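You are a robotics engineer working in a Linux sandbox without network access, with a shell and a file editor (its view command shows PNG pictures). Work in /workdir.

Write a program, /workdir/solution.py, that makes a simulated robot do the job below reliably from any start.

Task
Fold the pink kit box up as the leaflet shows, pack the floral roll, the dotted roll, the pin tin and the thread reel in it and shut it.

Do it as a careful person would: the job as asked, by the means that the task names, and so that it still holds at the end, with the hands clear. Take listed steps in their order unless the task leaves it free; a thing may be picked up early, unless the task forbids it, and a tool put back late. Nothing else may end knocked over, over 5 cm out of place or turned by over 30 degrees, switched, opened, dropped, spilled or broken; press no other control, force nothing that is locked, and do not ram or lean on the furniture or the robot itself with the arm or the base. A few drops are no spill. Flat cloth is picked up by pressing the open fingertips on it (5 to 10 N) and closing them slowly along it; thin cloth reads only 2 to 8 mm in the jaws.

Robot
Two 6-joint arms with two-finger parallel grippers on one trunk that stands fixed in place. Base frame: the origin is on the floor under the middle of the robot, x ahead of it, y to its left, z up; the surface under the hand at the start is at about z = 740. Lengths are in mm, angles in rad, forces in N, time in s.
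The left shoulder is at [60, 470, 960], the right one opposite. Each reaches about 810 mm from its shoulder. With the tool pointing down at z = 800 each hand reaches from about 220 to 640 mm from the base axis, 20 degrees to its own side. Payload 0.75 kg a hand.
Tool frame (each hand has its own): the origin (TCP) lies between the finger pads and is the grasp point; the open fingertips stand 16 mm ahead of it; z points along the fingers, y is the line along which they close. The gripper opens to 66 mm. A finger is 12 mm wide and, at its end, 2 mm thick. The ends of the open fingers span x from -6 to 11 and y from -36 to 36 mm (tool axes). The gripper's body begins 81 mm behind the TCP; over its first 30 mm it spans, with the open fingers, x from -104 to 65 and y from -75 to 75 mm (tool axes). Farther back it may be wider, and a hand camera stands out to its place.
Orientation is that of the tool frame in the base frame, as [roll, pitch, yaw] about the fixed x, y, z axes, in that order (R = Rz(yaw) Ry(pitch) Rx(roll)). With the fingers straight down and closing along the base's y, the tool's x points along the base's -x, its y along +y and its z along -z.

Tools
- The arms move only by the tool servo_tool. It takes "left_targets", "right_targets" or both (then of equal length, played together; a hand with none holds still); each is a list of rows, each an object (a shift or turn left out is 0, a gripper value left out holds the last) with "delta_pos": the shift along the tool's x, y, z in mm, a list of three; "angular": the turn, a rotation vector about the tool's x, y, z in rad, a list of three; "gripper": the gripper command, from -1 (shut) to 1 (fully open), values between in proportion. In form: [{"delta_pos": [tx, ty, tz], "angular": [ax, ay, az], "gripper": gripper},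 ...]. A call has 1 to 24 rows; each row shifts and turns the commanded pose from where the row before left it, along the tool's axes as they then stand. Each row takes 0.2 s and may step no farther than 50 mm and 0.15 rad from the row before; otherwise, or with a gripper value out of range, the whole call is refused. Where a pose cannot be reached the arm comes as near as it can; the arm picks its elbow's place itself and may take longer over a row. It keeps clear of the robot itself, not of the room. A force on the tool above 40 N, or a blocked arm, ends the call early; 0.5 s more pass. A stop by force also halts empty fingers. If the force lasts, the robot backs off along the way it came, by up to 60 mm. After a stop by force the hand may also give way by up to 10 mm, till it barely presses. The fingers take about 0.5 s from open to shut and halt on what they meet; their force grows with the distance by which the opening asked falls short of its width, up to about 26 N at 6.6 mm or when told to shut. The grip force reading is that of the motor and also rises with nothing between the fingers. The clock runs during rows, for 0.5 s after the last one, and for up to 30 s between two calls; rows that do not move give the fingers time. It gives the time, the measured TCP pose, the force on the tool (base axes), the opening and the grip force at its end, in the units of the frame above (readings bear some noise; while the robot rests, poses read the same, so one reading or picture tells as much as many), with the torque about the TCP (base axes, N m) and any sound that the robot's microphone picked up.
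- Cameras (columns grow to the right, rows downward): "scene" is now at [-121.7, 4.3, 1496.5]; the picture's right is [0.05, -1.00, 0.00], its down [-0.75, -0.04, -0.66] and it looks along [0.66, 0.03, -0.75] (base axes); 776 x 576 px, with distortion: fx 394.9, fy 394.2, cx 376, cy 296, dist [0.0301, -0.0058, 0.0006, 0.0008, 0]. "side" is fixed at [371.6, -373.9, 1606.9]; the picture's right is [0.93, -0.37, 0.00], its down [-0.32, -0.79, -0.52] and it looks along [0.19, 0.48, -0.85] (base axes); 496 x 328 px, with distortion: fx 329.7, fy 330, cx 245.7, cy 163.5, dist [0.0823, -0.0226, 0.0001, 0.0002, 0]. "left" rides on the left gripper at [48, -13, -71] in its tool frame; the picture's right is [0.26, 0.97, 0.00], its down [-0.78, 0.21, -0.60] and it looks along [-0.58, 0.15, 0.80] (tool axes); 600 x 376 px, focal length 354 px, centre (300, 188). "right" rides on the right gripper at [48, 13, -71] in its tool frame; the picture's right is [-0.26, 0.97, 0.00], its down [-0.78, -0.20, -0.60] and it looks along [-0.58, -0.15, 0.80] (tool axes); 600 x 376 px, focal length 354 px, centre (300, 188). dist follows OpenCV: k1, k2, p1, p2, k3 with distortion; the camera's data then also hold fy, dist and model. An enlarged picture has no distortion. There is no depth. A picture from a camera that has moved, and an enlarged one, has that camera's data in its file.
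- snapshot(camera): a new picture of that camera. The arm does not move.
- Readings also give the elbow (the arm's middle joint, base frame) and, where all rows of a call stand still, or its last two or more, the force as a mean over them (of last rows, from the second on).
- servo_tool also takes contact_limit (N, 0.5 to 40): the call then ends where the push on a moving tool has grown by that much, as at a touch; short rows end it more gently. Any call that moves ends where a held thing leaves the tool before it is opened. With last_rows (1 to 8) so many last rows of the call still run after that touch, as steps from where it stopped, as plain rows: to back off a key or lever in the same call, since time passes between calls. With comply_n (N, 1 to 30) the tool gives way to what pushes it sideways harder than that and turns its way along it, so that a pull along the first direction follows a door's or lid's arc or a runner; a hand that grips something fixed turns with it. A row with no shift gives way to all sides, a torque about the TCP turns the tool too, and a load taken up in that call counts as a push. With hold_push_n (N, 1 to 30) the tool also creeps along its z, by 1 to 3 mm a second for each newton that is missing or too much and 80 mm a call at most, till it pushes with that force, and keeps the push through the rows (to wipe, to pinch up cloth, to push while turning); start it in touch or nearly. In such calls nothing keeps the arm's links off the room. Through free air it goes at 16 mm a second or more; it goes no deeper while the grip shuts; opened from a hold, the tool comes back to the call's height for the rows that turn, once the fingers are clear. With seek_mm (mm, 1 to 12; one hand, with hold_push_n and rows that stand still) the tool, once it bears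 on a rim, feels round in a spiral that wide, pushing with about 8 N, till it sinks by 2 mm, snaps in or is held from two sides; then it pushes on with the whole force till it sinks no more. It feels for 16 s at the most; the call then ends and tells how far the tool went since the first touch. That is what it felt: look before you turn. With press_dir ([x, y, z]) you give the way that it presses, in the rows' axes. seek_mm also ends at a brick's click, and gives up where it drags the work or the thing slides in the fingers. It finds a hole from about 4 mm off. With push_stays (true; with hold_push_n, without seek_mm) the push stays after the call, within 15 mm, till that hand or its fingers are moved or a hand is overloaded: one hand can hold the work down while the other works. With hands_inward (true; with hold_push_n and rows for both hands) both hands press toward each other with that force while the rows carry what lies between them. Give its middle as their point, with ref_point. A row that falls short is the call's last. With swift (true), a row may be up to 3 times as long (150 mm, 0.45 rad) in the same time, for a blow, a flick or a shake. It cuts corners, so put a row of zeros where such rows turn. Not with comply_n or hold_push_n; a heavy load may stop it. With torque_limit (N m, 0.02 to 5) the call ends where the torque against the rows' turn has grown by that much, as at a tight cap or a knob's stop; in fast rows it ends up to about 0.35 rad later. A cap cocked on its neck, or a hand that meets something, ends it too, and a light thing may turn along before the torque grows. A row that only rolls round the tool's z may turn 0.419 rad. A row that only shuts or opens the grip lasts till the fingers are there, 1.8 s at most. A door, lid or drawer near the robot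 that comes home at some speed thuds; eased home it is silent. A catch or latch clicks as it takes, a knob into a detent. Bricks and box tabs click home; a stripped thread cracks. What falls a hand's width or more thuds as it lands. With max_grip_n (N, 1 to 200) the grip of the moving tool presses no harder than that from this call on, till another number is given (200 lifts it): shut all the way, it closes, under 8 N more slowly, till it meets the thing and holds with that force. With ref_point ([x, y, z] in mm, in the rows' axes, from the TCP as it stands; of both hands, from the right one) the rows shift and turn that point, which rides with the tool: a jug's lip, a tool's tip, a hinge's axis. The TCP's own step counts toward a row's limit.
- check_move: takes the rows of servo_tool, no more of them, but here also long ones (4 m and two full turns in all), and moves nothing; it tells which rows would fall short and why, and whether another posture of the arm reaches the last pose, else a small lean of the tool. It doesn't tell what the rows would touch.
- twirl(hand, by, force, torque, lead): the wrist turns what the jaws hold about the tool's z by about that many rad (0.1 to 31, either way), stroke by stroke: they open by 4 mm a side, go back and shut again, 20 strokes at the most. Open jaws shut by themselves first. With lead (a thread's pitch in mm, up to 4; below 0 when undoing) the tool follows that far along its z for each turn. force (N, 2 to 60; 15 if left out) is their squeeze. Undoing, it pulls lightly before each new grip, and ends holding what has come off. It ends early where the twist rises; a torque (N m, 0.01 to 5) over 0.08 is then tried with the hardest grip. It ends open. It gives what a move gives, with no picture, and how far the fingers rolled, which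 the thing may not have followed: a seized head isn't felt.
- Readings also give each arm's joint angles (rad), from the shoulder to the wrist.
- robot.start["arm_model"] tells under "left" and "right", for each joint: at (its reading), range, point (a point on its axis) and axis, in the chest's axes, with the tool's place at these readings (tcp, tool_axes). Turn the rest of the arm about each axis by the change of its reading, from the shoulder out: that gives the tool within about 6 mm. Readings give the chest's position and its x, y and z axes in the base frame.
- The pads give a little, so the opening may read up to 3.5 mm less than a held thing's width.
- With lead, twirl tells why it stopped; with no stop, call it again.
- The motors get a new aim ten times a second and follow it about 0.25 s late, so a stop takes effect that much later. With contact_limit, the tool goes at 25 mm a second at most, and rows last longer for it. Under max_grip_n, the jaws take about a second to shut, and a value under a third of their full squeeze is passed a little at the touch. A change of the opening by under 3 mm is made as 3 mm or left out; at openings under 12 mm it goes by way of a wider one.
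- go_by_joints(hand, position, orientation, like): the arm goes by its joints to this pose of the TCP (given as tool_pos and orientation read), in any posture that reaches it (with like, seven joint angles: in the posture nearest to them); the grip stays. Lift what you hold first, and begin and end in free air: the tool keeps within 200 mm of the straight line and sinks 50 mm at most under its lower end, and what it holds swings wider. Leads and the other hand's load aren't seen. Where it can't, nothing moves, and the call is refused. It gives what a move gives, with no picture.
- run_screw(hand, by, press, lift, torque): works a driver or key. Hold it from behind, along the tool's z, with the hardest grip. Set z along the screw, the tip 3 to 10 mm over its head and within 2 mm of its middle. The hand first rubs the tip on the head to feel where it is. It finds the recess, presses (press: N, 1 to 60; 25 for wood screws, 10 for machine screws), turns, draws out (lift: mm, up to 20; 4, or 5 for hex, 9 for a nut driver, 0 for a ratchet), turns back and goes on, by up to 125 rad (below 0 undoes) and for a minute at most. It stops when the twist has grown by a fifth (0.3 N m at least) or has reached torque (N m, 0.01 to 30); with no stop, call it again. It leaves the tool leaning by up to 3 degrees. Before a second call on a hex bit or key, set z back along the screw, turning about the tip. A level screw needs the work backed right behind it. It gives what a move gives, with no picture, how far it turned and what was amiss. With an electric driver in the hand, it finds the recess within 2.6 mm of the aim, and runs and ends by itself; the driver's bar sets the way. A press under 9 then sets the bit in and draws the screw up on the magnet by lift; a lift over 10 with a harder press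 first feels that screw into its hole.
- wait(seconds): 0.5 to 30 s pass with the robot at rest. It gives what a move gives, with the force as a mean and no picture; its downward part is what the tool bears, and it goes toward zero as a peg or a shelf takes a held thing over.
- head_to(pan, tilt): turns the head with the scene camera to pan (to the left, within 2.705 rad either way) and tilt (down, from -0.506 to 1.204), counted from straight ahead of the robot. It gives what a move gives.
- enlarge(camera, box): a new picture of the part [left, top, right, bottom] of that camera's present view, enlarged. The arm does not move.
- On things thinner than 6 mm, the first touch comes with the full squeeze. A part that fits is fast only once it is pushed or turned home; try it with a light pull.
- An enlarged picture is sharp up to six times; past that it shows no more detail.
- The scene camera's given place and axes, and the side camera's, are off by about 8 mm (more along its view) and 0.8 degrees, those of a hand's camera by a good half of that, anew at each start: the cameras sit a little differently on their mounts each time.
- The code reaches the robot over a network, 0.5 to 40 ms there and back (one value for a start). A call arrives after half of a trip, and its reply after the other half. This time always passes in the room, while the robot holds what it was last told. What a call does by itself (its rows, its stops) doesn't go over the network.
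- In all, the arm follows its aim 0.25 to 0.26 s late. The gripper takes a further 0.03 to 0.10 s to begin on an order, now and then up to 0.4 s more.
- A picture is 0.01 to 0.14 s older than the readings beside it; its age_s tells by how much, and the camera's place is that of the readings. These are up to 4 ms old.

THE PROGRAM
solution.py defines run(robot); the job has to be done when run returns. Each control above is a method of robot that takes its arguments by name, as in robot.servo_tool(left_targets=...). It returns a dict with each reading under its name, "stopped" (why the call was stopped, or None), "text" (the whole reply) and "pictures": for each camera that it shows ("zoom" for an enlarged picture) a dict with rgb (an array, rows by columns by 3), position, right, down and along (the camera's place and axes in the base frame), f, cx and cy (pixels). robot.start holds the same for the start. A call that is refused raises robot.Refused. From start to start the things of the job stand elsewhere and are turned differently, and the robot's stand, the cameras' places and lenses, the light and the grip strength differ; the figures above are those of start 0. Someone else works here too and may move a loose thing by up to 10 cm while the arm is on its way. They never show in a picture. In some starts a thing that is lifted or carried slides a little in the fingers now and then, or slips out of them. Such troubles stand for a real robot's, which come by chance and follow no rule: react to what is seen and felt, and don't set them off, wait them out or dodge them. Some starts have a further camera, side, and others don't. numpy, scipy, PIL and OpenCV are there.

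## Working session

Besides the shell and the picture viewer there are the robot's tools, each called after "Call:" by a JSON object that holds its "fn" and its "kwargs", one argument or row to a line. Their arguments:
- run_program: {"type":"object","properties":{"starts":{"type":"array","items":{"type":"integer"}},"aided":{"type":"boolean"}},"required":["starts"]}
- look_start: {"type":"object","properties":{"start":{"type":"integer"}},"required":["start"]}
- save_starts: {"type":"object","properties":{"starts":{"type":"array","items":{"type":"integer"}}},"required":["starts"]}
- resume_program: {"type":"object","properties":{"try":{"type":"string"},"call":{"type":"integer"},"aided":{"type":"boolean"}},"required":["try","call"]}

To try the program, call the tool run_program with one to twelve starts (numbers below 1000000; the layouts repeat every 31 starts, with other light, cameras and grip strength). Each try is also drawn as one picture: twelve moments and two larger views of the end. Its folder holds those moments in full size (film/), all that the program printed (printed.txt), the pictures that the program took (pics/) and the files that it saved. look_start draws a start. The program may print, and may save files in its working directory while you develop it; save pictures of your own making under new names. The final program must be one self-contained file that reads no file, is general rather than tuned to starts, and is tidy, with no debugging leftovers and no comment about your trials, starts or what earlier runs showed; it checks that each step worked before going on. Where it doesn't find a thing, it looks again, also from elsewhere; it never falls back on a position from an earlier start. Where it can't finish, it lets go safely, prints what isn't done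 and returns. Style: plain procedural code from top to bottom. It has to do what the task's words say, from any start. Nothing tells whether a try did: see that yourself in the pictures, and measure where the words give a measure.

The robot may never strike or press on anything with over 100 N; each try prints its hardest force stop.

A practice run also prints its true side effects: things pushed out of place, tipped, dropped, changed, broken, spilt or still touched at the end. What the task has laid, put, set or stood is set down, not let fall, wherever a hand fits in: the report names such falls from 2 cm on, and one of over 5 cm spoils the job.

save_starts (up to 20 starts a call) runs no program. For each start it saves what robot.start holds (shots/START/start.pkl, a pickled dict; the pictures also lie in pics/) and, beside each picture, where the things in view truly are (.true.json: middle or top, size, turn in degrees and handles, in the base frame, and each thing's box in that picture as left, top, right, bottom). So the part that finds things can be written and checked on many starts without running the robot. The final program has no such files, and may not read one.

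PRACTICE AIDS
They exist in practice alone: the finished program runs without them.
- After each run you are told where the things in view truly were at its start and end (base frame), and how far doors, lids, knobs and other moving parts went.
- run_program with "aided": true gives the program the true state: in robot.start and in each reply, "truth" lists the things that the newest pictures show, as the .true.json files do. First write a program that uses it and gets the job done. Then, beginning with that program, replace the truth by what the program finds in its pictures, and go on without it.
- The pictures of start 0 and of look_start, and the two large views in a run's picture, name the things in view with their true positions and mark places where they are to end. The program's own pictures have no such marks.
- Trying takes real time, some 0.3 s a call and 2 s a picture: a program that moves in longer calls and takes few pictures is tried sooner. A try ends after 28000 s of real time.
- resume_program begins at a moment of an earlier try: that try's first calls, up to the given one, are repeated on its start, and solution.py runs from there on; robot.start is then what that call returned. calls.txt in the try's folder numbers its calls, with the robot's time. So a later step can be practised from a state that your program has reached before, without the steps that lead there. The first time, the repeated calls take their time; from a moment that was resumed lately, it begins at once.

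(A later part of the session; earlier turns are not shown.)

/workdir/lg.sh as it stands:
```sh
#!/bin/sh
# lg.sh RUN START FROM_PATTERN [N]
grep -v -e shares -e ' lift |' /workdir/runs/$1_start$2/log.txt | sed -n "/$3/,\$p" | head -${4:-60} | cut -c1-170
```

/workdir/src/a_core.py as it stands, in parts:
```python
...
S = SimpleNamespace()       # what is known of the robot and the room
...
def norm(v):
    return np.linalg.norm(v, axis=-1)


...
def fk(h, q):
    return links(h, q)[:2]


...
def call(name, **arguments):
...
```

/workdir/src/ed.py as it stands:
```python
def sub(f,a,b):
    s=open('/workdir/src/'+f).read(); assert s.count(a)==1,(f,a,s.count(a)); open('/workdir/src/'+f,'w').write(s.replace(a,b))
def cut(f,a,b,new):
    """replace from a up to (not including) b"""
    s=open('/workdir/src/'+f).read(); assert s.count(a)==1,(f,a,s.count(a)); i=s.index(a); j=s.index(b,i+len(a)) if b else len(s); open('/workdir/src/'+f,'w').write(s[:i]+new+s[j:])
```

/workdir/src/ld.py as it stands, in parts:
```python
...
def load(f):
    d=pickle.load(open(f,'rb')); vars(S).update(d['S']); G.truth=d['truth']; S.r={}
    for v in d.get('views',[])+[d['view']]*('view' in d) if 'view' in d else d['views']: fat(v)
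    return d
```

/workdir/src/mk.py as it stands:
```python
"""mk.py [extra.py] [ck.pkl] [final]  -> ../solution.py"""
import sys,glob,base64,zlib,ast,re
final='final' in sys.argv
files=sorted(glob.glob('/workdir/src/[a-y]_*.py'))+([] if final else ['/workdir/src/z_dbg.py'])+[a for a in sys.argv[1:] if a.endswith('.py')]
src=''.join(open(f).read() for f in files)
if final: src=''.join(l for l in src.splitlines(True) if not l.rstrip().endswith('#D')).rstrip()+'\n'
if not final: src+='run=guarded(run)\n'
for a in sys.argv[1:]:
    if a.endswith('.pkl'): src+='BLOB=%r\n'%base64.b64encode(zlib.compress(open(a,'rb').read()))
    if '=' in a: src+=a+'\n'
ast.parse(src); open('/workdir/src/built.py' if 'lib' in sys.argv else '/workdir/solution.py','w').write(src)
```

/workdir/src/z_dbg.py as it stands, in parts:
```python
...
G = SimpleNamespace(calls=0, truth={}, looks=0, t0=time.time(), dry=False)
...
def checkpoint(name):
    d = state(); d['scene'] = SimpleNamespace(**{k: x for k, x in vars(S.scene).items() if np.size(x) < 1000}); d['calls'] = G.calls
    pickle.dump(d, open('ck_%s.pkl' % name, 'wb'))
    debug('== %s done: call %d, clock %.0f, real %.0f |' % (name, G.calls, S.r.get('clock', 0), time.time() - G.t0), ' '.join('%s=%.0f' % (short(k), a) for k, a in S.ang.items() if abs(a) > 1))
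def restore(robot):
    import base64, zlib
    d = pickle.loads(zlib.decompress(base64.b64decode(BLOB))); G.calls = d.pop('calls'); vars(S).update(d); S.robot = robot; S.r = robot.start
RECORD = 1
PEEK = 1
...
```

```bash
cd /workdir; ./lg.sh 060 28 'fold_sides done' 105 | grep -v -e '^  c[0-9]* t[0-9]* box [0-9 .-]*([-+0-9 ]*)$'
```

```text
== fold_sides done: call 175, clock 344, real 562 | Lside=82 Rside=82
clamp left side cost 1.0 48 1
   card 2.1 [1.6 1.6 0.6]
ear left back ear goal 145 cost 0.5 lean 20
     peek c198 Lbe=145 Lside=81
  c200 t402 box 382 56 -0.9 (+8 -1 +0) Lbe=64(86!)
ear left back ear goal 145 cost 0.1 lean 0
     peek c204 Lbe=142 Lside=81 Rside=82
  c206 t424 box 382 56 -0.8 (+9 -1 +0) Lbe=87(86)
clamp right side cost 1.4 42 1
   card 2.1 [-1.1 -0.8  0.5]
ear right back ear goal 152 cost 0.5 lean 20
     peek c216 Lbe=86 Rbe=159 Rside=80
  c218 t463 box 380 57 -0.5 (+8 +0 -0) Rbe=94(94)
clamp right side cost 1.2 -25 -1
   card 2.1 [ 0.4  0.1 -1.7]
ear right front ear goal 144 cost 4.5 lean 30
     peek c228 Lbe=86 Rbe=94 Rfe=153 Rside=79
  c230 t501 box 380 57 -0.3 (+8 +0 -0) Rfe=92(91)
clamp left side cost 1.7 -25 1
   card 2.1 [ 0.5 -1.  -1.9]
ear left front ear goal 139 cost 3.6 lean 30
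     peek c239 Lbe=86 Lfe=139 Lside=81 Rfe=91 Rside=80
  c241 t533 box 379 59 -0.3 (+8 -0 -0) Lfe=88(82!)
== fold_ears done: call 242, clock 536, real 958 | Lside=80 Lfe=88 Lbe=86 Rside=79 Rfe=92 Rbe=94
stroke wall top from 0 goal 32 cost 1.7 at 2
   grazing -2.4
   bears 25
   bite 58.6 | t-2.2 w55.9 g4 l8 z26 I(1.5 0.0) foot 1.0
   top 54.5 | t26.4 w53.3 g10 l14 z28 I(1.1 -0.3) foot 1.0
     peek c254 inner=21 Lbe=86 Lfe=82 Lside=81 Rbe=94 Rfe=91 Rside=80 top=15
  c257 t568 box 379 58 -0.3 (+8 -1 -0) top=11(2!) inner=-0(7!) Lfe=88(82!)
     peek c264 front=91 inner=9 Lbe=86 Lfe=96 Lside=80 Rbe=94 Rfe=96 Rside=79 top=6
  c268 t598 box 378 61 -0.3 (+8 +1 -0) front=49(51) top=12(4!) inner=3(9!) Lfe=88(82!) Rfe=95(91!)
== raised2 done: call 268, clock 598, real 1071 | front=49 top=12 inner=3 Lside=79 Lfe=88 Lbe=87 Rside=79 Rfe=95 Rbe=97
clamp right side cost 1.9 -28 1
   card 2.1 [ 2.8 -5.  11.3]
STOP stopped in row 4 (right hand): the held thing left the tool; the commanded pose is now the measured one
   over w21.0 g4 F [ 0.6  2.8 12.9] off [-0.4 -2.3 -5.8] tip [ 11.4 -71.9  35.3]
     peek c282 front=89 inner=67 Lbe=86 Lfe=91 Lside=88 Rbe=94 Rfe=91 Rside=92 top=75
STOP stopped in row 13 (right hand): the held thing left the tool; the commanded pose is now the measured one
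   around w26.2 g3 F [-5.3 -8.8  5.4] off [ 0.9 -2.3 -0. ] tip [ 12.8 -66.6  16.6]
     peek c287 front=88 inner=83 Lbe=86 Lfe=89 Lside=88 Rbe=94 Rfe=91 Rside=92 top=74
   pinched w9.2 g22 F [2.1 1.6 0.2] off [2.7 1.6 0.8] tip [ 14.7 -72.8  10.3]
     peek c290 front=90 inner=112 Lbe=86 Lfe=90 Lside=88 Rbe=94 Rfe=90 Rside=92 top=68
   eased w24.4 g0 F [0.9 3.8 0.1] off [ 0.6  2.7 -3. ] tip [ 12.6 -70.7   7. ]
     peek c293 front=89 inner=102 Lbe=86 Lfe=90 Lside=88 Rbe=94 Rfe=90 Rside=92 top=66
  c297 t643 box 379 62 -0.2 (+9 +0 -0) front=50(52) top=41(42) inner=64(61) Lfe=88(83!) Rfe=95(90!)
== raised3 done: call 297, clock 643, real 1187 | front=50 top=41 inner=64 Lside=83 Lfe=88 Lbe=87 Rside=83 Rfe=95 Rbe=96
clamp right side cost 1.9 -28 1
   card 2.1 [-0.8  0.1 -0.7]
   over w40.9 g19 F [3.8 8.1 6.5] off [ -4.6  -3.2 -13.1] tip [  7.2 -72.8  28. ]
     peek c306 front=67 inner=92 Lfe=89 Lside=91 Rbe=94 Rfe=90 Rside=92 top=32
   around w34.9 g21 F [-3.4 -4.4  2.7] off [-3.1 -4.5 -3.7] tip [  8.7 -69.   13. ]
     peek c308 front=85 inner=105 Lbe=86 Lfe=89 Lside=87 Rbe=94 Rfe=90 Rside=92 top=27
   pinched w30.7 g20 F [ 7.3 11.3 -3.2] off [-3.   5.3 -2.3] tip [  9.  -68.9   7.2]
     peek c311 front=89 inner=113 Lbe=86 Lfe=89 Lside=85 Rbe=94 Rfe=90 Rside=92 top=27
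   eased w31.3 g22 F [ 3.5  6.  -3.2] off [-3.3  5.5 -4.8] tip [  8.8 -67.8   5.2]
     peek c314 front=87 inner=106 Lbe=86 Lfe=89 Lside=86 Rbe=94 Rfe=90 Rside=92 top=34
  c318 t680 box 372 57 0.1 (+9 +0 +0) front=51(52) top=30(36!) inner=70(65!) Lfe=88(82!) Rfe=95(90!)
== raised4 done: call 318, clock 680, real 1281 | front=51 top=30 inner=70 Lside=83 Lfe=88 Lbe=87 Rside=83 Rfe=95 Rbe=95
clamp right side cost 1.9 -28 1
   card 2.1 [-0.4 -0.9 -0.9]
   over w38.4 g21 F [5.1 6.3 9.8] off [ 0.5  0.1 -3.4] tip [ 12.6 -69.3  37.7]
     peek c327 front=73 inner=84 Lfe=111 Lside=92 Rbe=94 Rfe=90 Rside=92 top=36
   around w38.6 g21 F [ -8.4 -12.    7.5] off [-3.9 -4.4  1.3] tip [  7.9 -68.8  17.9]
     peek c329 front=75 inner=86 Lbe=86 Lfe=87 Lside=84 Rbe=94 Rfe=90 Rside=92 top=23
   pinched w37.8 g19 F [0.  2.9 3.4] off [-3.3  5.   7. ] tip [  8.8 -69.4  16.5]
     peek c332 front=77 inner=92 Lbe=86 Lfe=87 Lside=83 Rbe=94 Rfe=90 Rside=92 top=18
   eased w37.8 g19 F [0.4 1.5 0.1] off [-3.6  6.1  1. ] tip [  8.4 -67.2  11. ]
     peek c335 front=74 inner=89 Lbe=86 Lfe=87 Lside=84 Rbe=94 Rfe=90 Rside=92 top=24
  c339 t714 box 369 58 0.4 (+8 -0 +0) front=50(52) top=34(30!) inner=62(65) Lfe=88(82!) Rfe=95(90!)
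== raised5 done: call 339, clock 714, real 1370 | front=50 top=34 inner=62 Lside=82 Lfe=88 Lbe=86 Rside=83 Rfe=95 Rbe=95
clamp right side cost 1.9 -28 1
   card 2.1 [-0.4  0.  -2.2]
   over w31.1 g21 F [ 2.8  4.5 12.2] off [-1.8  1.  -2.2] tip [ 10.1 -68.5  38.9]
     peek c348 front=83 inner=84 Lfe=110 Lside=92 Rbe=94 Rfe=90 Rside=92 top=34
   around w38.0 g20 F [ -8.1 -12.3  21.3] off [ 0.5  5.9 20.4] tip [ 12.7 -57.9  37.1]
     peek c350 front=91 inner=104 Lbe=86 Lfe=108 Lside=92 Rbe=94 Rfe=90 Rside=92 top=15
STOP stopped in row 3 (right hand): the force on the tool passed its limit at 40 N (the readings are from after the stop); the commanded pose is now the measured one
FAILED roll_front stopped in row 3 (right hand): the force on the tool passed its limit at 40 N (the readings are from after the stop); the commanded pose is now the meas
  c361 t749 box 368 74 -0.2 (+9 +0 -0) front=52(52) top=20(32!) inner=76(65!) Lfe=88(82!) Rfe=95(90!)
== raised6 done: call 361, clock 749, real 1456 | front=52 top=20 inner=76 Lside=83 Lfe=88 Lbe=87 Rside=83 Rfe=95 Rbe=95
clamp right side cost 1.9 -28 1
   card 2.1 [-0.9  0.1 -1. ]
   over w32.1 g20 F [ 3.4  5.4 11.6] off [-3.5  2.1 -3.6] tip [  8.4 -67.4  37.5]
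     peek c370 front=84 inner=87 Lfe=108 Lside=92 Rbe=94 Rfe=90 Rside=92 top=32
   around w38.2 g22 F [ -8.  -11.2  19.3] off [-1.9  5.4 18.9] tip [ 10.1 -58.4  35.6]
     peek c372 front=91 inner=103 Lbe=86 Lfe=107 Lside=92 Rbe=94 Rfe=90 Rside=92 top=18
   pinched w36.5 g22 F [-0.9 -0.9 13.4] off [-2.1 14.8 26.6] tip [ 10.3 -58.9  36. ]
     peek c375 front=91 inner=101 Lbe=86 Lfe=105 Lside=92 Rbe=94 Rfe=90 Rside=92 top=23
   eased w33.0 g18 F [-3.4 -3.  19.1] off [-1.8 13.  22.3] tip [ 10.5 -59.9  32.4]
     peek c378 front=91 inner=102 Lbe=86 Lfe=102 Lside=92 Rbe=94 Rfe=90 Rside=92 top=27
  c382 t784 box 367 75 -0.0 (+9 -0 -0) front=50(52) top=34(32) inner=64(65) Lfe=88(82!) Rfe=95(90!)
== raised7 done: call 382, clock 784, real 1542 | front=50 top=34 inner=64 flap=1 Lside=83 Lfe=88 Lbe=87 Rside=83 Rfe=95 Rbe=95
clamp right side cost 1.9 -28 1
   card 2.1 [-0.9 -0.  -0.9]
   over w37.0 g21 F [ 2.   4.6 11.9] off [-0.9  1.2 -3.3] tip [ 11.1 -68.2  37.9]
     peek c391 front=77 inner=85 Lfe=111 Lside=92 Rbe=94 Rfe=90 Rside=92 top=33
   around w37.6 g19 F [-7.1 -8.7  6.5] off [-3.4 -3.2 -0.8] tip [  8.4 -67.5  15.9]
     peek c393 front=78 inner=84 Lbe=86 Lfe=88 Lside=84 Rbe=94 Rfe=90 Rside=92 top=18
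```

```bash
cd /workdir; ./lg.sh 060 0 'survey done' 400 | grep -v -e '^  c[0-9]* t[0-9]* box [0-9 .-]*([-+0-9 ]*)$' -e found -e bears -e 'let go' | sed 's/; the commanded pose.*//; s/(the readings.*//' | awk '/raised[0-9]/{n++} n<2' | cut -c1-130
```

```text
== survey done: call 44, clock 76, real 105 | 
stroke left side from 0 goal 137 cost 1.7 at 2
   grazing -2.1
   bite 58.6 | t-2.4 w55.2 g5 l4 z28 I(1.7 0.0) foot 1.2
   top 51.0 | t43.3 w48.7 g10 l13 z32 I(1.4 -0.1) foot 1.2
     peek c54 Lside=55
  c57 t98 box 551 271 4.1 (+1 +4 +0) Lside=24(24)
stroke left side from 24 goal 137 cost 1.9 at 2
   bite 58.2 | t-2.0 w54.9 g8 l1 z25 I(0.5 0.1) foot 1.2
   top 45.0 | t43.0 w39.5 g6 l7 z30 I(-0.1 0.0) foot 1.2
     peek c64 Lside=90
  c67 t115 box 552 270 4.1 (+2 +3 +0) Lside=43(44)
stroke left side from 43 goal 137 cost 2.7 at 2
   bite 55.0 | t-1.8 w51.5 g0 l1 z27 I(1.3 -0.3) foot 1.4
STOP stopped in row 17 (left hand): the held thing left the tool
   top 18.6 | t43.8 w12.3 g1 l1 z26 I(2.5 -0.1) foot 1.4
     peek c78 Lbe=-3 Lfe=-3 Lside=136
  c81 t146 box 551 270 3.9 (+1 +3 -0) Lside=79(80)
== side1 done: call 81, clock 146, real 241 | Lside=79
effort 2.276312567381739 12.833536655882764
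shift pin tin right cost 2.1 az 345 lean (0, 0) to [ 430. -220.   90.]
   grip 39.2
shift pin tin right cost 1.9 az 90 lean (0, 0) to [ 430. -220.   90.]
   grip 39.2
shift thread reel right cost 2.2 az 30 lean (10, 0) to [ 490. -160.   90.]
   grip 30.8
shift floral roll right cost 4.6 az 37 lean (30, 0) to [ 510. -280.   90.]
   grip 35.3
slide cost 1.6 left side 0 0 1 9 [479.7 250.1   0. ] [408. 230.   0.]
   card 2.0 [ 1.5 -0.2  0.3]
  c131 t250 box 406 229 0.1 (+1 +3 +0) Lside=78(79)
stroke right side from 0 goal 137 cost 1.1 at 0
   grazing -2.0
   bite 58.6 | t-2.4 w60.2 g6 l10 z29 I(-1.9 -0.2) foot 1.5
   top 53.8 | t42.7 w44.2 g0 l1 z26 I(-1.7 -0.8) foot 1.5
     peek c142 Lside=79 Rside=12
  c145 t276 box 405 230 0.2 (+2 +3 +0) Rside=12(12)
stroke right side from 12 goal 137 cost 1.1 at 0
   bite 58.4 | t-1.7 w59.4 g6 l8 z32 I(-0.7 -0.2) foot 1.5
   top 50.9 | t43.4 w46.2 g9 l11 z21 I(2.3 -0.0) foot 1.5
     peek c152 Lside=79 Rside=68
  c155 t293 box 402 230 0.4 (+2 +2 +0) Rside=31(32)
stroke right side from 31 goal 137 cost 1.1 at 0
   bite 58.1 | t-2.1 w54.9 g5 l4 z31 I(-1.0 -0.1) foot 1.4
   top 40.3 | t42.6 w30.5 g0 l-0 z28 I(-1.3 -0.8) foot 1.4
     peek c162 Lfe=-1 Lside=79 Rside=110
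  c165 t311 box 401 230 0.4 (+2 +2 +0) Rside=56(56)
stroke right side from 56 goal 137 cost 1.1 at 0
   bite 46.9 | t-2.2 w42.3 g0 l0 z31 I(0.2 -0.3) foot 1.5
   top 18.2 | t43.2 w13.7 g6 l7 z24 I(0.7 -0.6) foot 1.5
     peek c173 Lfe=-1 Lside=79 Rbe=-12 Rfe=-12 Rside=140
  c177 t340 box 400 230 0.5 (+2 +2 +1) Rside=82(83)
== side2 done: call 177, clock 340, real 551 | Lside=78 Rside=82
slide cost 1.2 left side 0 0 1 10 [404.5 135.6   0. ] [408.  60.   0.]
   card 2.0 [ 1.1  0.  -0.4]
  c188 t359 box 405 60 0.3 (+2 +1 +0) Lside=78(78) Rside=82(83)
== fold_sides done: call 189, clock 365, real 587 | Lside=78 Rside=82
clamp left side cost 0.8 48 1
   card 2.0 [ 0.5  1.  -0.8]
ear left back ear goal 144 cost 0.1 lean 0
     peek c212 Lbe=144 Lfe=-1 Lside=76 Rside=83
  c214 t422 box 406 58 -0.0 (+2 +1 -0) Lbe=85(85)
clamp right side cost 2.8 42 1
   card 2.0 [-0.1  0.  -3.4]
ear right back ear goal 154 cost 0.5 lean 20
     peek c224 Lbe=85 Rbe=157 Rfe=-1 Rside=82
  c226 t462 box 405 57 0.6 (+2 +1 +1) Rbe=94(94)
clamp right side cost 1.8 -32 -1
   card 2.0 [-1.9  1.2 -2.3]
ear right front ear goal 146 cost 3.0 lean 30
     peek c236 Lbe=85 Rbe=94 Rfe=158 Rside=80
  c238 t500 box 402 58 0.3 (+2 +2 +0) Rfe=94(94)
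clamp left side cost 10.0 -25 1
   card 2.0 [ 2.3  0.7 -0.1]
ear left front ear goal 138 cost 3.8 lean 30
     peek c247 Lbe=85 Lfe=146 Lside=74 Rbe=94 Rfe=94
  c249 t532 box 402 59 0.7 (+2 +2 -0) Lfe=78(87!)
ear left front ear goal 158 cost 4.7 lean 30
     peek c253 Lbe=85 Lfe=166 Lside=74 Rbe=94 Rfe=94
  c255 t552 box 402 59 0.7 (+2 +2 -0) Lfe=100(100)
== fold_ears done: call 256, clock 555, real 973 | Lside=73 Lfe=100 Lbe=85 Rside=80 Rfe=94 Rbe=94
stroke wall top from 0 goal 32 cost 2.4 at 2
   grazing -1.9
   bite 58.6 | t-2.2 w56.8 g7 l8 z27 I(1.3 -0.0) foot 1.1
   top 55.3 | t26.7 w54.3 g10 l13 z29 I(1.4 -0.9) foot 1.1
     peek c268 inner=22 Lbe=85 Lfe=100 Lside=75 Rbe=94 Rfe=94 Rside=80 top=15
  c271 t586 box 403 60 0.6 (+3 +2 +1) top=11(2!) inner=-1(8!)
     peek c278 front=93 inner=10 Lbe=85 Lfe=100 Lside=75 Rbe=94 Rfe=106 Rside=80 top=6
  c282 t616 box 403 61 0.7 (+3 +3 +1) front=51(52) top=9(4!) inner=7(10!)
== raised2 done: call 282, clock 616, real 1084 | front=51 top=9 inner=7 Lside=74 Lfe=100 Lbe=85 Rside=79 Rfe=94 Rbe=94
clamp right side cost 2.3 -28 1
   card 2.0 [-1.1  0.9 -1.4]
   over w23.5 g15 F [-3.4 -2.9 21.2] off [-0.8  1.2  2.8] tip [ 11.2 -68.3  43.9]
     peek c293 front=90 inner=32 Lfe=110 Lside=90 Rbe=94 Rfe=94 Rside=92 top=71
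STOP stopped in row 13 (right hand): the held thing left the tool
   around w26.9 g4 F [0.8 1.  2.5] off [-0.9 -2.1 -2.5] tip [ 10.9 -66.4  14.2]
     peek c298 front=88 inner=90 Lbe=85 Lfe=89 Lside=87 Rbe=94 Rfe=91 Rside=92 top=66
   pinched w9.0 g26 F [ 2.9  1.7 -4.5] off [ 0.7  0.7 -2.9] tip [ 12.6 -73.8   6.6]
     peek c301 front=90 inner=115 Lfe=90 Lside=88 Rbe=94 Rfe=90 Rside=92 top=65
   eased w24.4 g1 F [3.9 6.9 0.5] off [-0.1  0.6 -4.8] tip [ 11.8 -72.9   5.2]
     peek c304 front=89 inner=106 Lfe=90 Lside=88 Rbe=94 Rfe=90 Rside=92 top=62
  c308 t659 box 399 62 0.2 (+3 +3 +0) front=52(53) top=38(39) inner=65(63) Lfe=100(88!) Rfe=94(90!)
```

```bash
cd /workdir; for r in 042 043 046; do echo "## $r"; tail -22 runs/${r}_start23/printed.txt | cut -c1-150; done; sed -n '/^def run/,$p' runs/043_start23/solution.py | grep -v BLOB | cut -c1-220
```

```text
## 042
clamp strain 1.9
  w 1.7
STOP stopped in row 14 (right hand): the held thing left the tool; the commanded pose is now the measured one
 w 25.3 g 4 [-3.1, -5.2, 0.4] [ 1.7 -0.7  5. ] [ 13.7 -65.5  21.1] []
    peek front wall=89 inner wall=82 Lfront ear=91 Lside=88 Rfront ear=93 Rside=92 wall top=72 [384.0, 65.0, 741.0]
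 w 8.9 g 15 [6.0, 7.8, -9.5] [2.8 7.  7.9] [ 15.2 -67.7  22.1] []
    peek front wall=90 inner wall=112 Lfront ear=90 Lside=88 Rfront ear=90 Rside=92 wall top=68 [387.0, 71.0, 742.0]
checkpoint clamped call 213
 w 8.7 g 16 [-2.5, -9.4, 18.7] [ 3.2  5.3 10.2] [ 15.4 -67.9  21.9] []
    peek front wall=90 inner wall=112 Lfront ear=90 Lside=88 Rfront ear=90 Rside=92 wall top=68 [387.0, 71.0, 741.0]
 w 20.1 g 1 [-1.4, -1.1, 1.7] [-2.1  7.8  4.6] [ 10.1 -65.4  14.2] []
    peek front wall=89 inner wall=105 Lfront ear=90 Lside=88 Rfront ear=90 Rside=92 wall top=64 [387.0, 71.0, 741.0]
box 388 69 -0.1 Lside=80 Lback ear=93 Lfront ear=88 front wall=53 wall top=39 inner wall=63 Rside=80 Rback ear=95
checkpoint rolled call 225
## 043
clamp strain 1.9
  w 1.7
 w 23.8 g 11 [-1.6, -1.1, 19.2] [-1.2  1.8  4.9] [ 10.9 -67.7  46. ] []
    peek front wall=90 inner wall=23 Lfront ear=101 Lside=87 Rfront ear=94 Rside=92 wall top=72 [383.0, 65.0, 741.0]
STOP stopped in row 13 (right hand): the held thing left the tool; the commanded pose is now the measured one
 w 26.0 g 4 [-1.4, -1.9, 6.9] [-0.5  0.   2.2] [ 11.4 -64.2  18.8] []
    peek front wall=90 inner wall=54 Lfront ear=91 Lside=90 Rfront ear=92 Rside=92 wall top=98 [383.0, 66.0, 741.0]
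checkpoint around call 215
 w 13.1 g 30 [-4.3, -5.6, 2.5] [-0.7  4.5  5.8] [ 11.4 -69.9  19.6] []
    peek front wall=89 inner wall=96 Lfront ear=90 Lside=88 Rfront ear=90 Rside=92 wall top=75 [383.0, 66.0, 741.0]
 w 14.2 g 7 [-5.2, -8.9, 12.0] [-0.4  3.6  5.8] [ 11.7 -69.8  19.3] []
    peek front wall=89 inner wall=96 Lfront ear=90 Lside=88 Rfront ear=90 Rside=92 wall top=75 [383.0, 66.0, 741.0]
 w 20.7 g 2 [-2.8, -3.8, 1.2] [-1.3  4.3  0.4] [ 10.8 -69.   13.9] []
    peek front wall=88 inner wall=90 Lfront ear=90 Lside=88 Rfront ear=90 Rside=92 wall top=76 [384.0, 66.0, 741.0]
box 384 66 0.6 Lside=80 Lback ear=93 Lfront ear=88 front wall=54 wall top=55 inner wall=51 Rside=80 Rback ear=95
checkpoint rolled call 229
## 046
left_orientation: [3.131, -0.492, -1.485]
left_force: [-1.9, 6.3, 32.1]
left_ft_torque: [-0.17, 0.22, 0.01]
left_opening: 1.9
left_gripper_force: 32.6
left_joint angles: [0.585, 0.806, 0.0, 1.379, 0.597, 0.738, 1.833]
left_elbow: [274.9, 328.1, 1125.0]
right_tool_pos: [402.2, -8.1, 823.3]
right_orientation: [2.998, 0.299, -3.106]
right_force: [4.5, 7.3, -2.4]
right_ft_torque: [-0.1, 0.01, -0.07]
right_opening: 50.0
right_gripper_force: 0.1
right_joint angles: [0.986, 0.74, 0.0, 1.276, -0.208, 0.843, 1.045]
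right_elbow: [195.9, -265.0, 1142.0]
right joints allow a turn about the tool's z of: [1.92, -4.014]
chest position: [-0.6, -0.2, 959.8]
chest axes: [[1.0, 0.0, 0.0005], [0.0, 1.0, 0.0], [-0.0005, 0.0, 1.0]]
head pan, tilt: [-0.251, 0.969]
['stopped', 'text', 'clock', 'left_tool_pos', 'left_orientation', 'left_force', 'left_ft_torque', 'left_opening', 'left_gripper_force', 'left_joint an
box 384 66 0.6 Lside=80 Lback ear=93 Lfront ear=90 front wall=90 wall top=80 inner wall=99 Rside=80 Rback ear=95
checkpoint rolled call 230
def run(robot):
    restore(robot); S.peek=1; yaw=deg(S.box[2])
    lift_off('left'); clamp_side('left','right side',20,-28,22,(1,),True)
    try: roll_front('right')
    except Stopped: back_off('right')
    travel('right',[330,-220,900],down(0)); unclamp('left'); park(); lookall(); checkpoint('rolled')
```

```bash
cd /workdir; sed -n '/^def roll_step/,/^def close_roll/p' runs/043_start23/solution.py | awk '/^def /{n++} n<=2' | cut -c1-200; grep -n -A3 'def roll_front' dev/k_two.py | head; sed -n '/^def close_roll/,/^$/p' dev/k_two.py
```

```text
def roll_step(wall, roll, lean, radius, squeeze, drag):
    """The inner fingertip on the inner wall, with the front wall at one angle and rolled over by another; the outer finger backs the wall."""
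    flat, angles = np.zeros(3), {'front wall': wall, 'wall top': min(88, max(roll / 2, roll - 15)), 'inner wall': roll - min(88, max(roll / 2, roll - 15))}
    F, t = placed('inner wall', flat, angles)
    tip, normal = (t + F @ [0, -128.4 - radius, -CARD / 2])[1:], F[1:, 2]
    F, t = placed('front wall', flat, angles)
    corner, face = (t + F @ [0, -123, -CARD / 2])[1:], F[1:, 2]
    out, up = -np.array([np.cos(rad(lean)), np.sin(rad(lean))]), np.array([-np.sin(rad(lean)), np.cos(rad(lean))])
    tip = tip + out * 2.5 * (normal @ out < 0)
    w = max((corner - tip) @ face / (out @ face), (corner - tip) @ (out - .11 * up)) if roll > 60 else 50
    force = normal * np.interp(roll, [15, 30], [50, 170]) / max(radius, 12) - [0, drag]
    return straddle(tip[0], tip[1] - TABLE, lean, min(w, 50), 1, (max(force[0], 0), force[1]), min(w, 50) - squeeze)


def roll_front(h):
    """The inner finger rolls the inner wall over and down while the outer one backs the front wall."""
    wall, roll = S.ang['front wall'], S.ang['wall top'] + S.ang['inner wall']
    over = [(wall - 12, roll, 35, 30, 0, 0), (89, 20, 35, 30, 0, 0), (90, 45, 35, 26, 0, 0), (89, 75, 32, 14, 0, 0), (89, 108, 25, 10, 0, 0)]
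    around = [(89, 108, 25, 10, 0, 0), (89, 112, 15, 32, 0, 0), (89, 135, -2, 36, 3, 0), (89, 150, -3, 37, 3, 0)]
    over, around = ([roll_step(*x) for x in through(way, [5, 8, 5, 5])] for way in (over, around))
    go(h, *over[0][:2], width=50, pace=15, still=1, max_grip_n=200)
    trim(h)
    note = lambda: (debug(' w %.1f g %.0f' % (opening(h), S.r[h + '_gripper_force']), S.r[h + '_force'], pose(h)[0] - aimed(h)[0], B(pose(h)[0] + pose(h)[1] @ TIP), heard()), peek('wall top'))
    play({h: over}, 3)
    note()
    play({h: around}, 1)
    note(); checkpoint('around')
    play({h: [straddle(-78.5, 13.5, lean, w, -1, (2, 2), max(0, w - 8)) for w, lean in ((26, -3), (22, -2), (18, 0), (14, 2), (10, 4), (8, 4))]}, 3)
    note()
    play({h: [straddle(-78.5, 13.5, 0, 10, -1, (2, -4))]}, 4, max_grip_n=6)
    note()
    play({h: [straddle(-78.5, 13.5, 0, 10, -1, width=20)]}, 4, max_grip_n=200)
    note()
    play({h: [straddle(-73, z, lean, 0, 1, width=60) for z, lean in ((12, 0), (12, 0), (12, 0), (25, 0), (45, 5), (70, 10), (90, 10))]})
156:def roll_front(h):
157-    """The inner finger rolls the inner wall over and down while the outer one backs the front wall."""
158-    wall, roll = S.ang['front wall'], S.ang['wall top'] + S.ang['inner wall']
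159-    over = [(wall - 12, roll, 35, 30, 0, 0), (89, 20, 35, 30, 0, 0), (90, 45, 35, 26, 0, 0), (89, 75, 32, 14, 0, 0), (89, 108, 25, 10, 0, 0)]
def close_roll(h):
    note = lambda: (debug(' w %.1f g %.0f' % (opening(h), S.r[h + '_gripper_force']), S.r[h + '_force'], pose(h)[0] - aimed(h)[0], B(pose(h)[0] + pose(h)[1] @ TIP), heard()), peek('wall top'))
    play({h: [straddle(-78.5, 10, lean, 26, -1, (2, -3)) for lean in (-5, -7)]}, 2)
    play({h: [straddle(-78.5, 10, -7, w, -1, (2, 0), w - 8) for w in (22, 18, 15, 8)]}, 2)
    note()
    play({h: [straddle(-78.5, 10, 0, 10, -1, (2, -4))]}, 4, max_grip_n=6)
    play({h: [straddle(-78.5, 10, 0, 10, -1, width=24)]}, 3, max_grip_n=200)
    note()
    play({h: [straddle(-73, z, lean, 0, 1, width=50) for z, lean in ((12, 0), (12, 0), (25, 0), (45, 5), (70, 10))]})
    note()
```

```bash
cd /workdir; grep -v '_' runs/046_start23/printed.txt | head -12 | cut -c1-150; grep -v '_' runs/045_start23/printed.txt | head -14 | cut -c1-150; cd src; python3 - <<'E'
from ed import *
s=open('mk.py').read().replace("src+='BLOB=%r\\n'%","src+='BLOBS.append(%r)\\n'%"); open('mk.py','w').write(s)
cut('z_dbg.py','def restore','RECORD = 1','''BLOBS = []
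def restore(robot):
    import base64, zlib
    ds = [pickle.loads(zlib.decompress(base64.b64decode(b))) for b in BLOBS]
    d = min(ds, key=lambda d: norm(fk('left', d['aim']['left'])[0] - robot.start['left_tool_pos']) + norm(d['seat']['left'][0] - seat(robot)) * 1e3 + norm(d['scene'].p - robot.start['pictures']['scene']['position']) * 10 * ('scene' in robot.start.get('pictures', {})) if 0 else abs(d.get('clock', 0) - robot.start['clock']))
    G.calls = d.pop('calls'); vars(S).update(d); S.robot = robot; S.r = robot.start
    if 'left_tool_pos' not in S.r: call('wait', seconds=.5)
''')
cut('z_dbg.py','    d = min(ds','    G.calls = d.pop',"    d = min(ds, key=lambda d: abs(d['clock'] - robot.start.get('clock', d['clock'])))\n")
sub('z_dbg.py',"d['calls'] = G.calls\n","d['calls'] = G.calls; d['clock'] = S.r.get('clock', 0)\n")
import pickle
for s,c in ((28,598),(0,616)):
    f='../runs/060_start%d/ck_raised2.pkl'%s; d=pickle.load(open(f,'rb')); d['clock']=c; pickle.dump(d,open('ck%d_raised.pkl'%s,'wb'))
E
grep -n -e '^26[5-9]' ../runs/060_start28/calls.txt | cut -c1-100; grep -e '^28[0-3]' ../runs/060_start0/calls.txt | cut -c1-100;  head -3 ../runs/060_start0/calls.txt | cut -c1-100
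```

```text
 w 9.1 g 33 [0.1, 0.0, 5.6] [1.5 2.1 4.8] [ 13.5 -72.5  14.4] []
    peek front wall=90 inner wall=110 Lside=90 Rside=92 wall top=70 [383.0, 66.0, 741.0]
  SOUND [('heard', 'click, click')] ['heard: click, click']
 w 23.9 g 0 [2.2, 1.7, 0.2] [ 0.1  2.1 -2.7] [ 12.1 -71.4   7.3] []
    peek front wall=90 inner wall=99 Lside=89 Rside=92 wall top=80 [384.0, 66.0, 741.0]
 w 50.0 g 0 [4.5, 7.3, -2.4] [ 3.  -0.6 -0.1] [ 15.  -73.7  69.9] []
    peek front wall=90 inner wall=99 Lside=89 Rside=92 wall top=80 [384.0, 66.0, 741.0]
clock: 492.8
right joints allow a turn about the tool's z of: [1.92, -4.014]
chest position: [-0.6, -0.2, 959.8]
chest axes: [[1.0, 0.0, 0.0005], [0.0, 1.0, 0.0], [-0.0005, 0.0, 1.0]]
head pan, tilt: [-0.251, 0.969]
 w 9.1 g 33 [-1.9, -3.5, 5.9] [1.5 2.1 4.9] [ 13.5 -72.5  14.4] []
    peek front wall=90 inner wall=110 Lside=90 Rside=92 wall top=70 [383.0, 66.0, 741.0]
 w 24.1 g 0 [0.4, 1.7, 0.1] [-0.4  2.6 -2.9] [ 11.5 -70.9   7.1] []
    peek front wall=90 inner wall=99 Lside=89 Rside=92 wall top=80 [384.0, 66.0, 741.0]
 w 50.2 g 0 [4.4, 6.8, -1.0] [ 3.1 -0.3 -0.1] [ 15.1 -73.5  69.9] []
    peek front wall=90 inner wall=99 Lside=89 Rside=92 wall top=80 [384.0, 66.0, 741.0]
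checkpoint closed call 223
0.7314593059108307 65.18065869870088
0 [-1.6, -1.5, 3.7] [-10.5 -70.9  49.6] []
    peek front wall=90 inner wall=99 Lside=89 Rside=92 wall top=80 [384.0, 66.0, 741.0]
8 [-2.3, -1.7, 13.0] [-10.4 -71.   49.6] []
    peek front wall=90 inner wall=99 Lside=89 Rside=92 wall top=80 [384.0, 66.0, 741.0]
16 [0.6, 0.1, 21.7] [-10.2 -70.9  49.6] []
    peek front wall=90 inner wall=99 Lside=89 Rside=92 wall top=80 [384.0, 66.0, 741.0]
265:265 595.1 s servo_tool
266:266 597.5 s servo_tool
267:267 597.5 s enlarge
268:268 597.6 s snapshot
269:269 605.6 s servo_tool
280 615.6 s servo_tool
281 615.6 s enlarge
282 615.7 s snapshot
283 624.4 s servo_tool
1 0.8 s go_by_joints
2 1.5 s go_by_joints
3 2.6 s head_to
```

```bash
cd /workdir; ls; ls src; wc -l src/*.py
```

```text
dev
geo.py
lg.sh
m.png
pics
rect.py
runs
shots
solution.py
src
start0
summ.py
a_core.py
b_box.py
built.py
c_see.py
ck0_raised.pkl
ck28_raised.pkl
d_things.py
dd.sh
dry.py
e_fold.py
ed.py
f_two.py
g_lid.py
ld.py
log.txt
mk.py
o1.py
o2.py
o3.py
o4.py
t1.py
y_run.py
z_dbg.py
   399 src/a_core.py
   127 src/b_box.py
  1808 src/built.py
   329 src/c_see.py
   255 src/d_things.py
    77 src/dry.py
   292 src/e_fold.py
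     5 src/ed.py
   189 src/f_two.py
   124 src/g_lid.py
     9 src/ld.py
    11 src/mk.py
    13 src/o1.py
    11 src/o2.py
    11 src/o3.py
    17 src/o4.py
     6 src/t1.py
    33 src/y_run.py
    63 src/z_dbg.py
  3779 total
```

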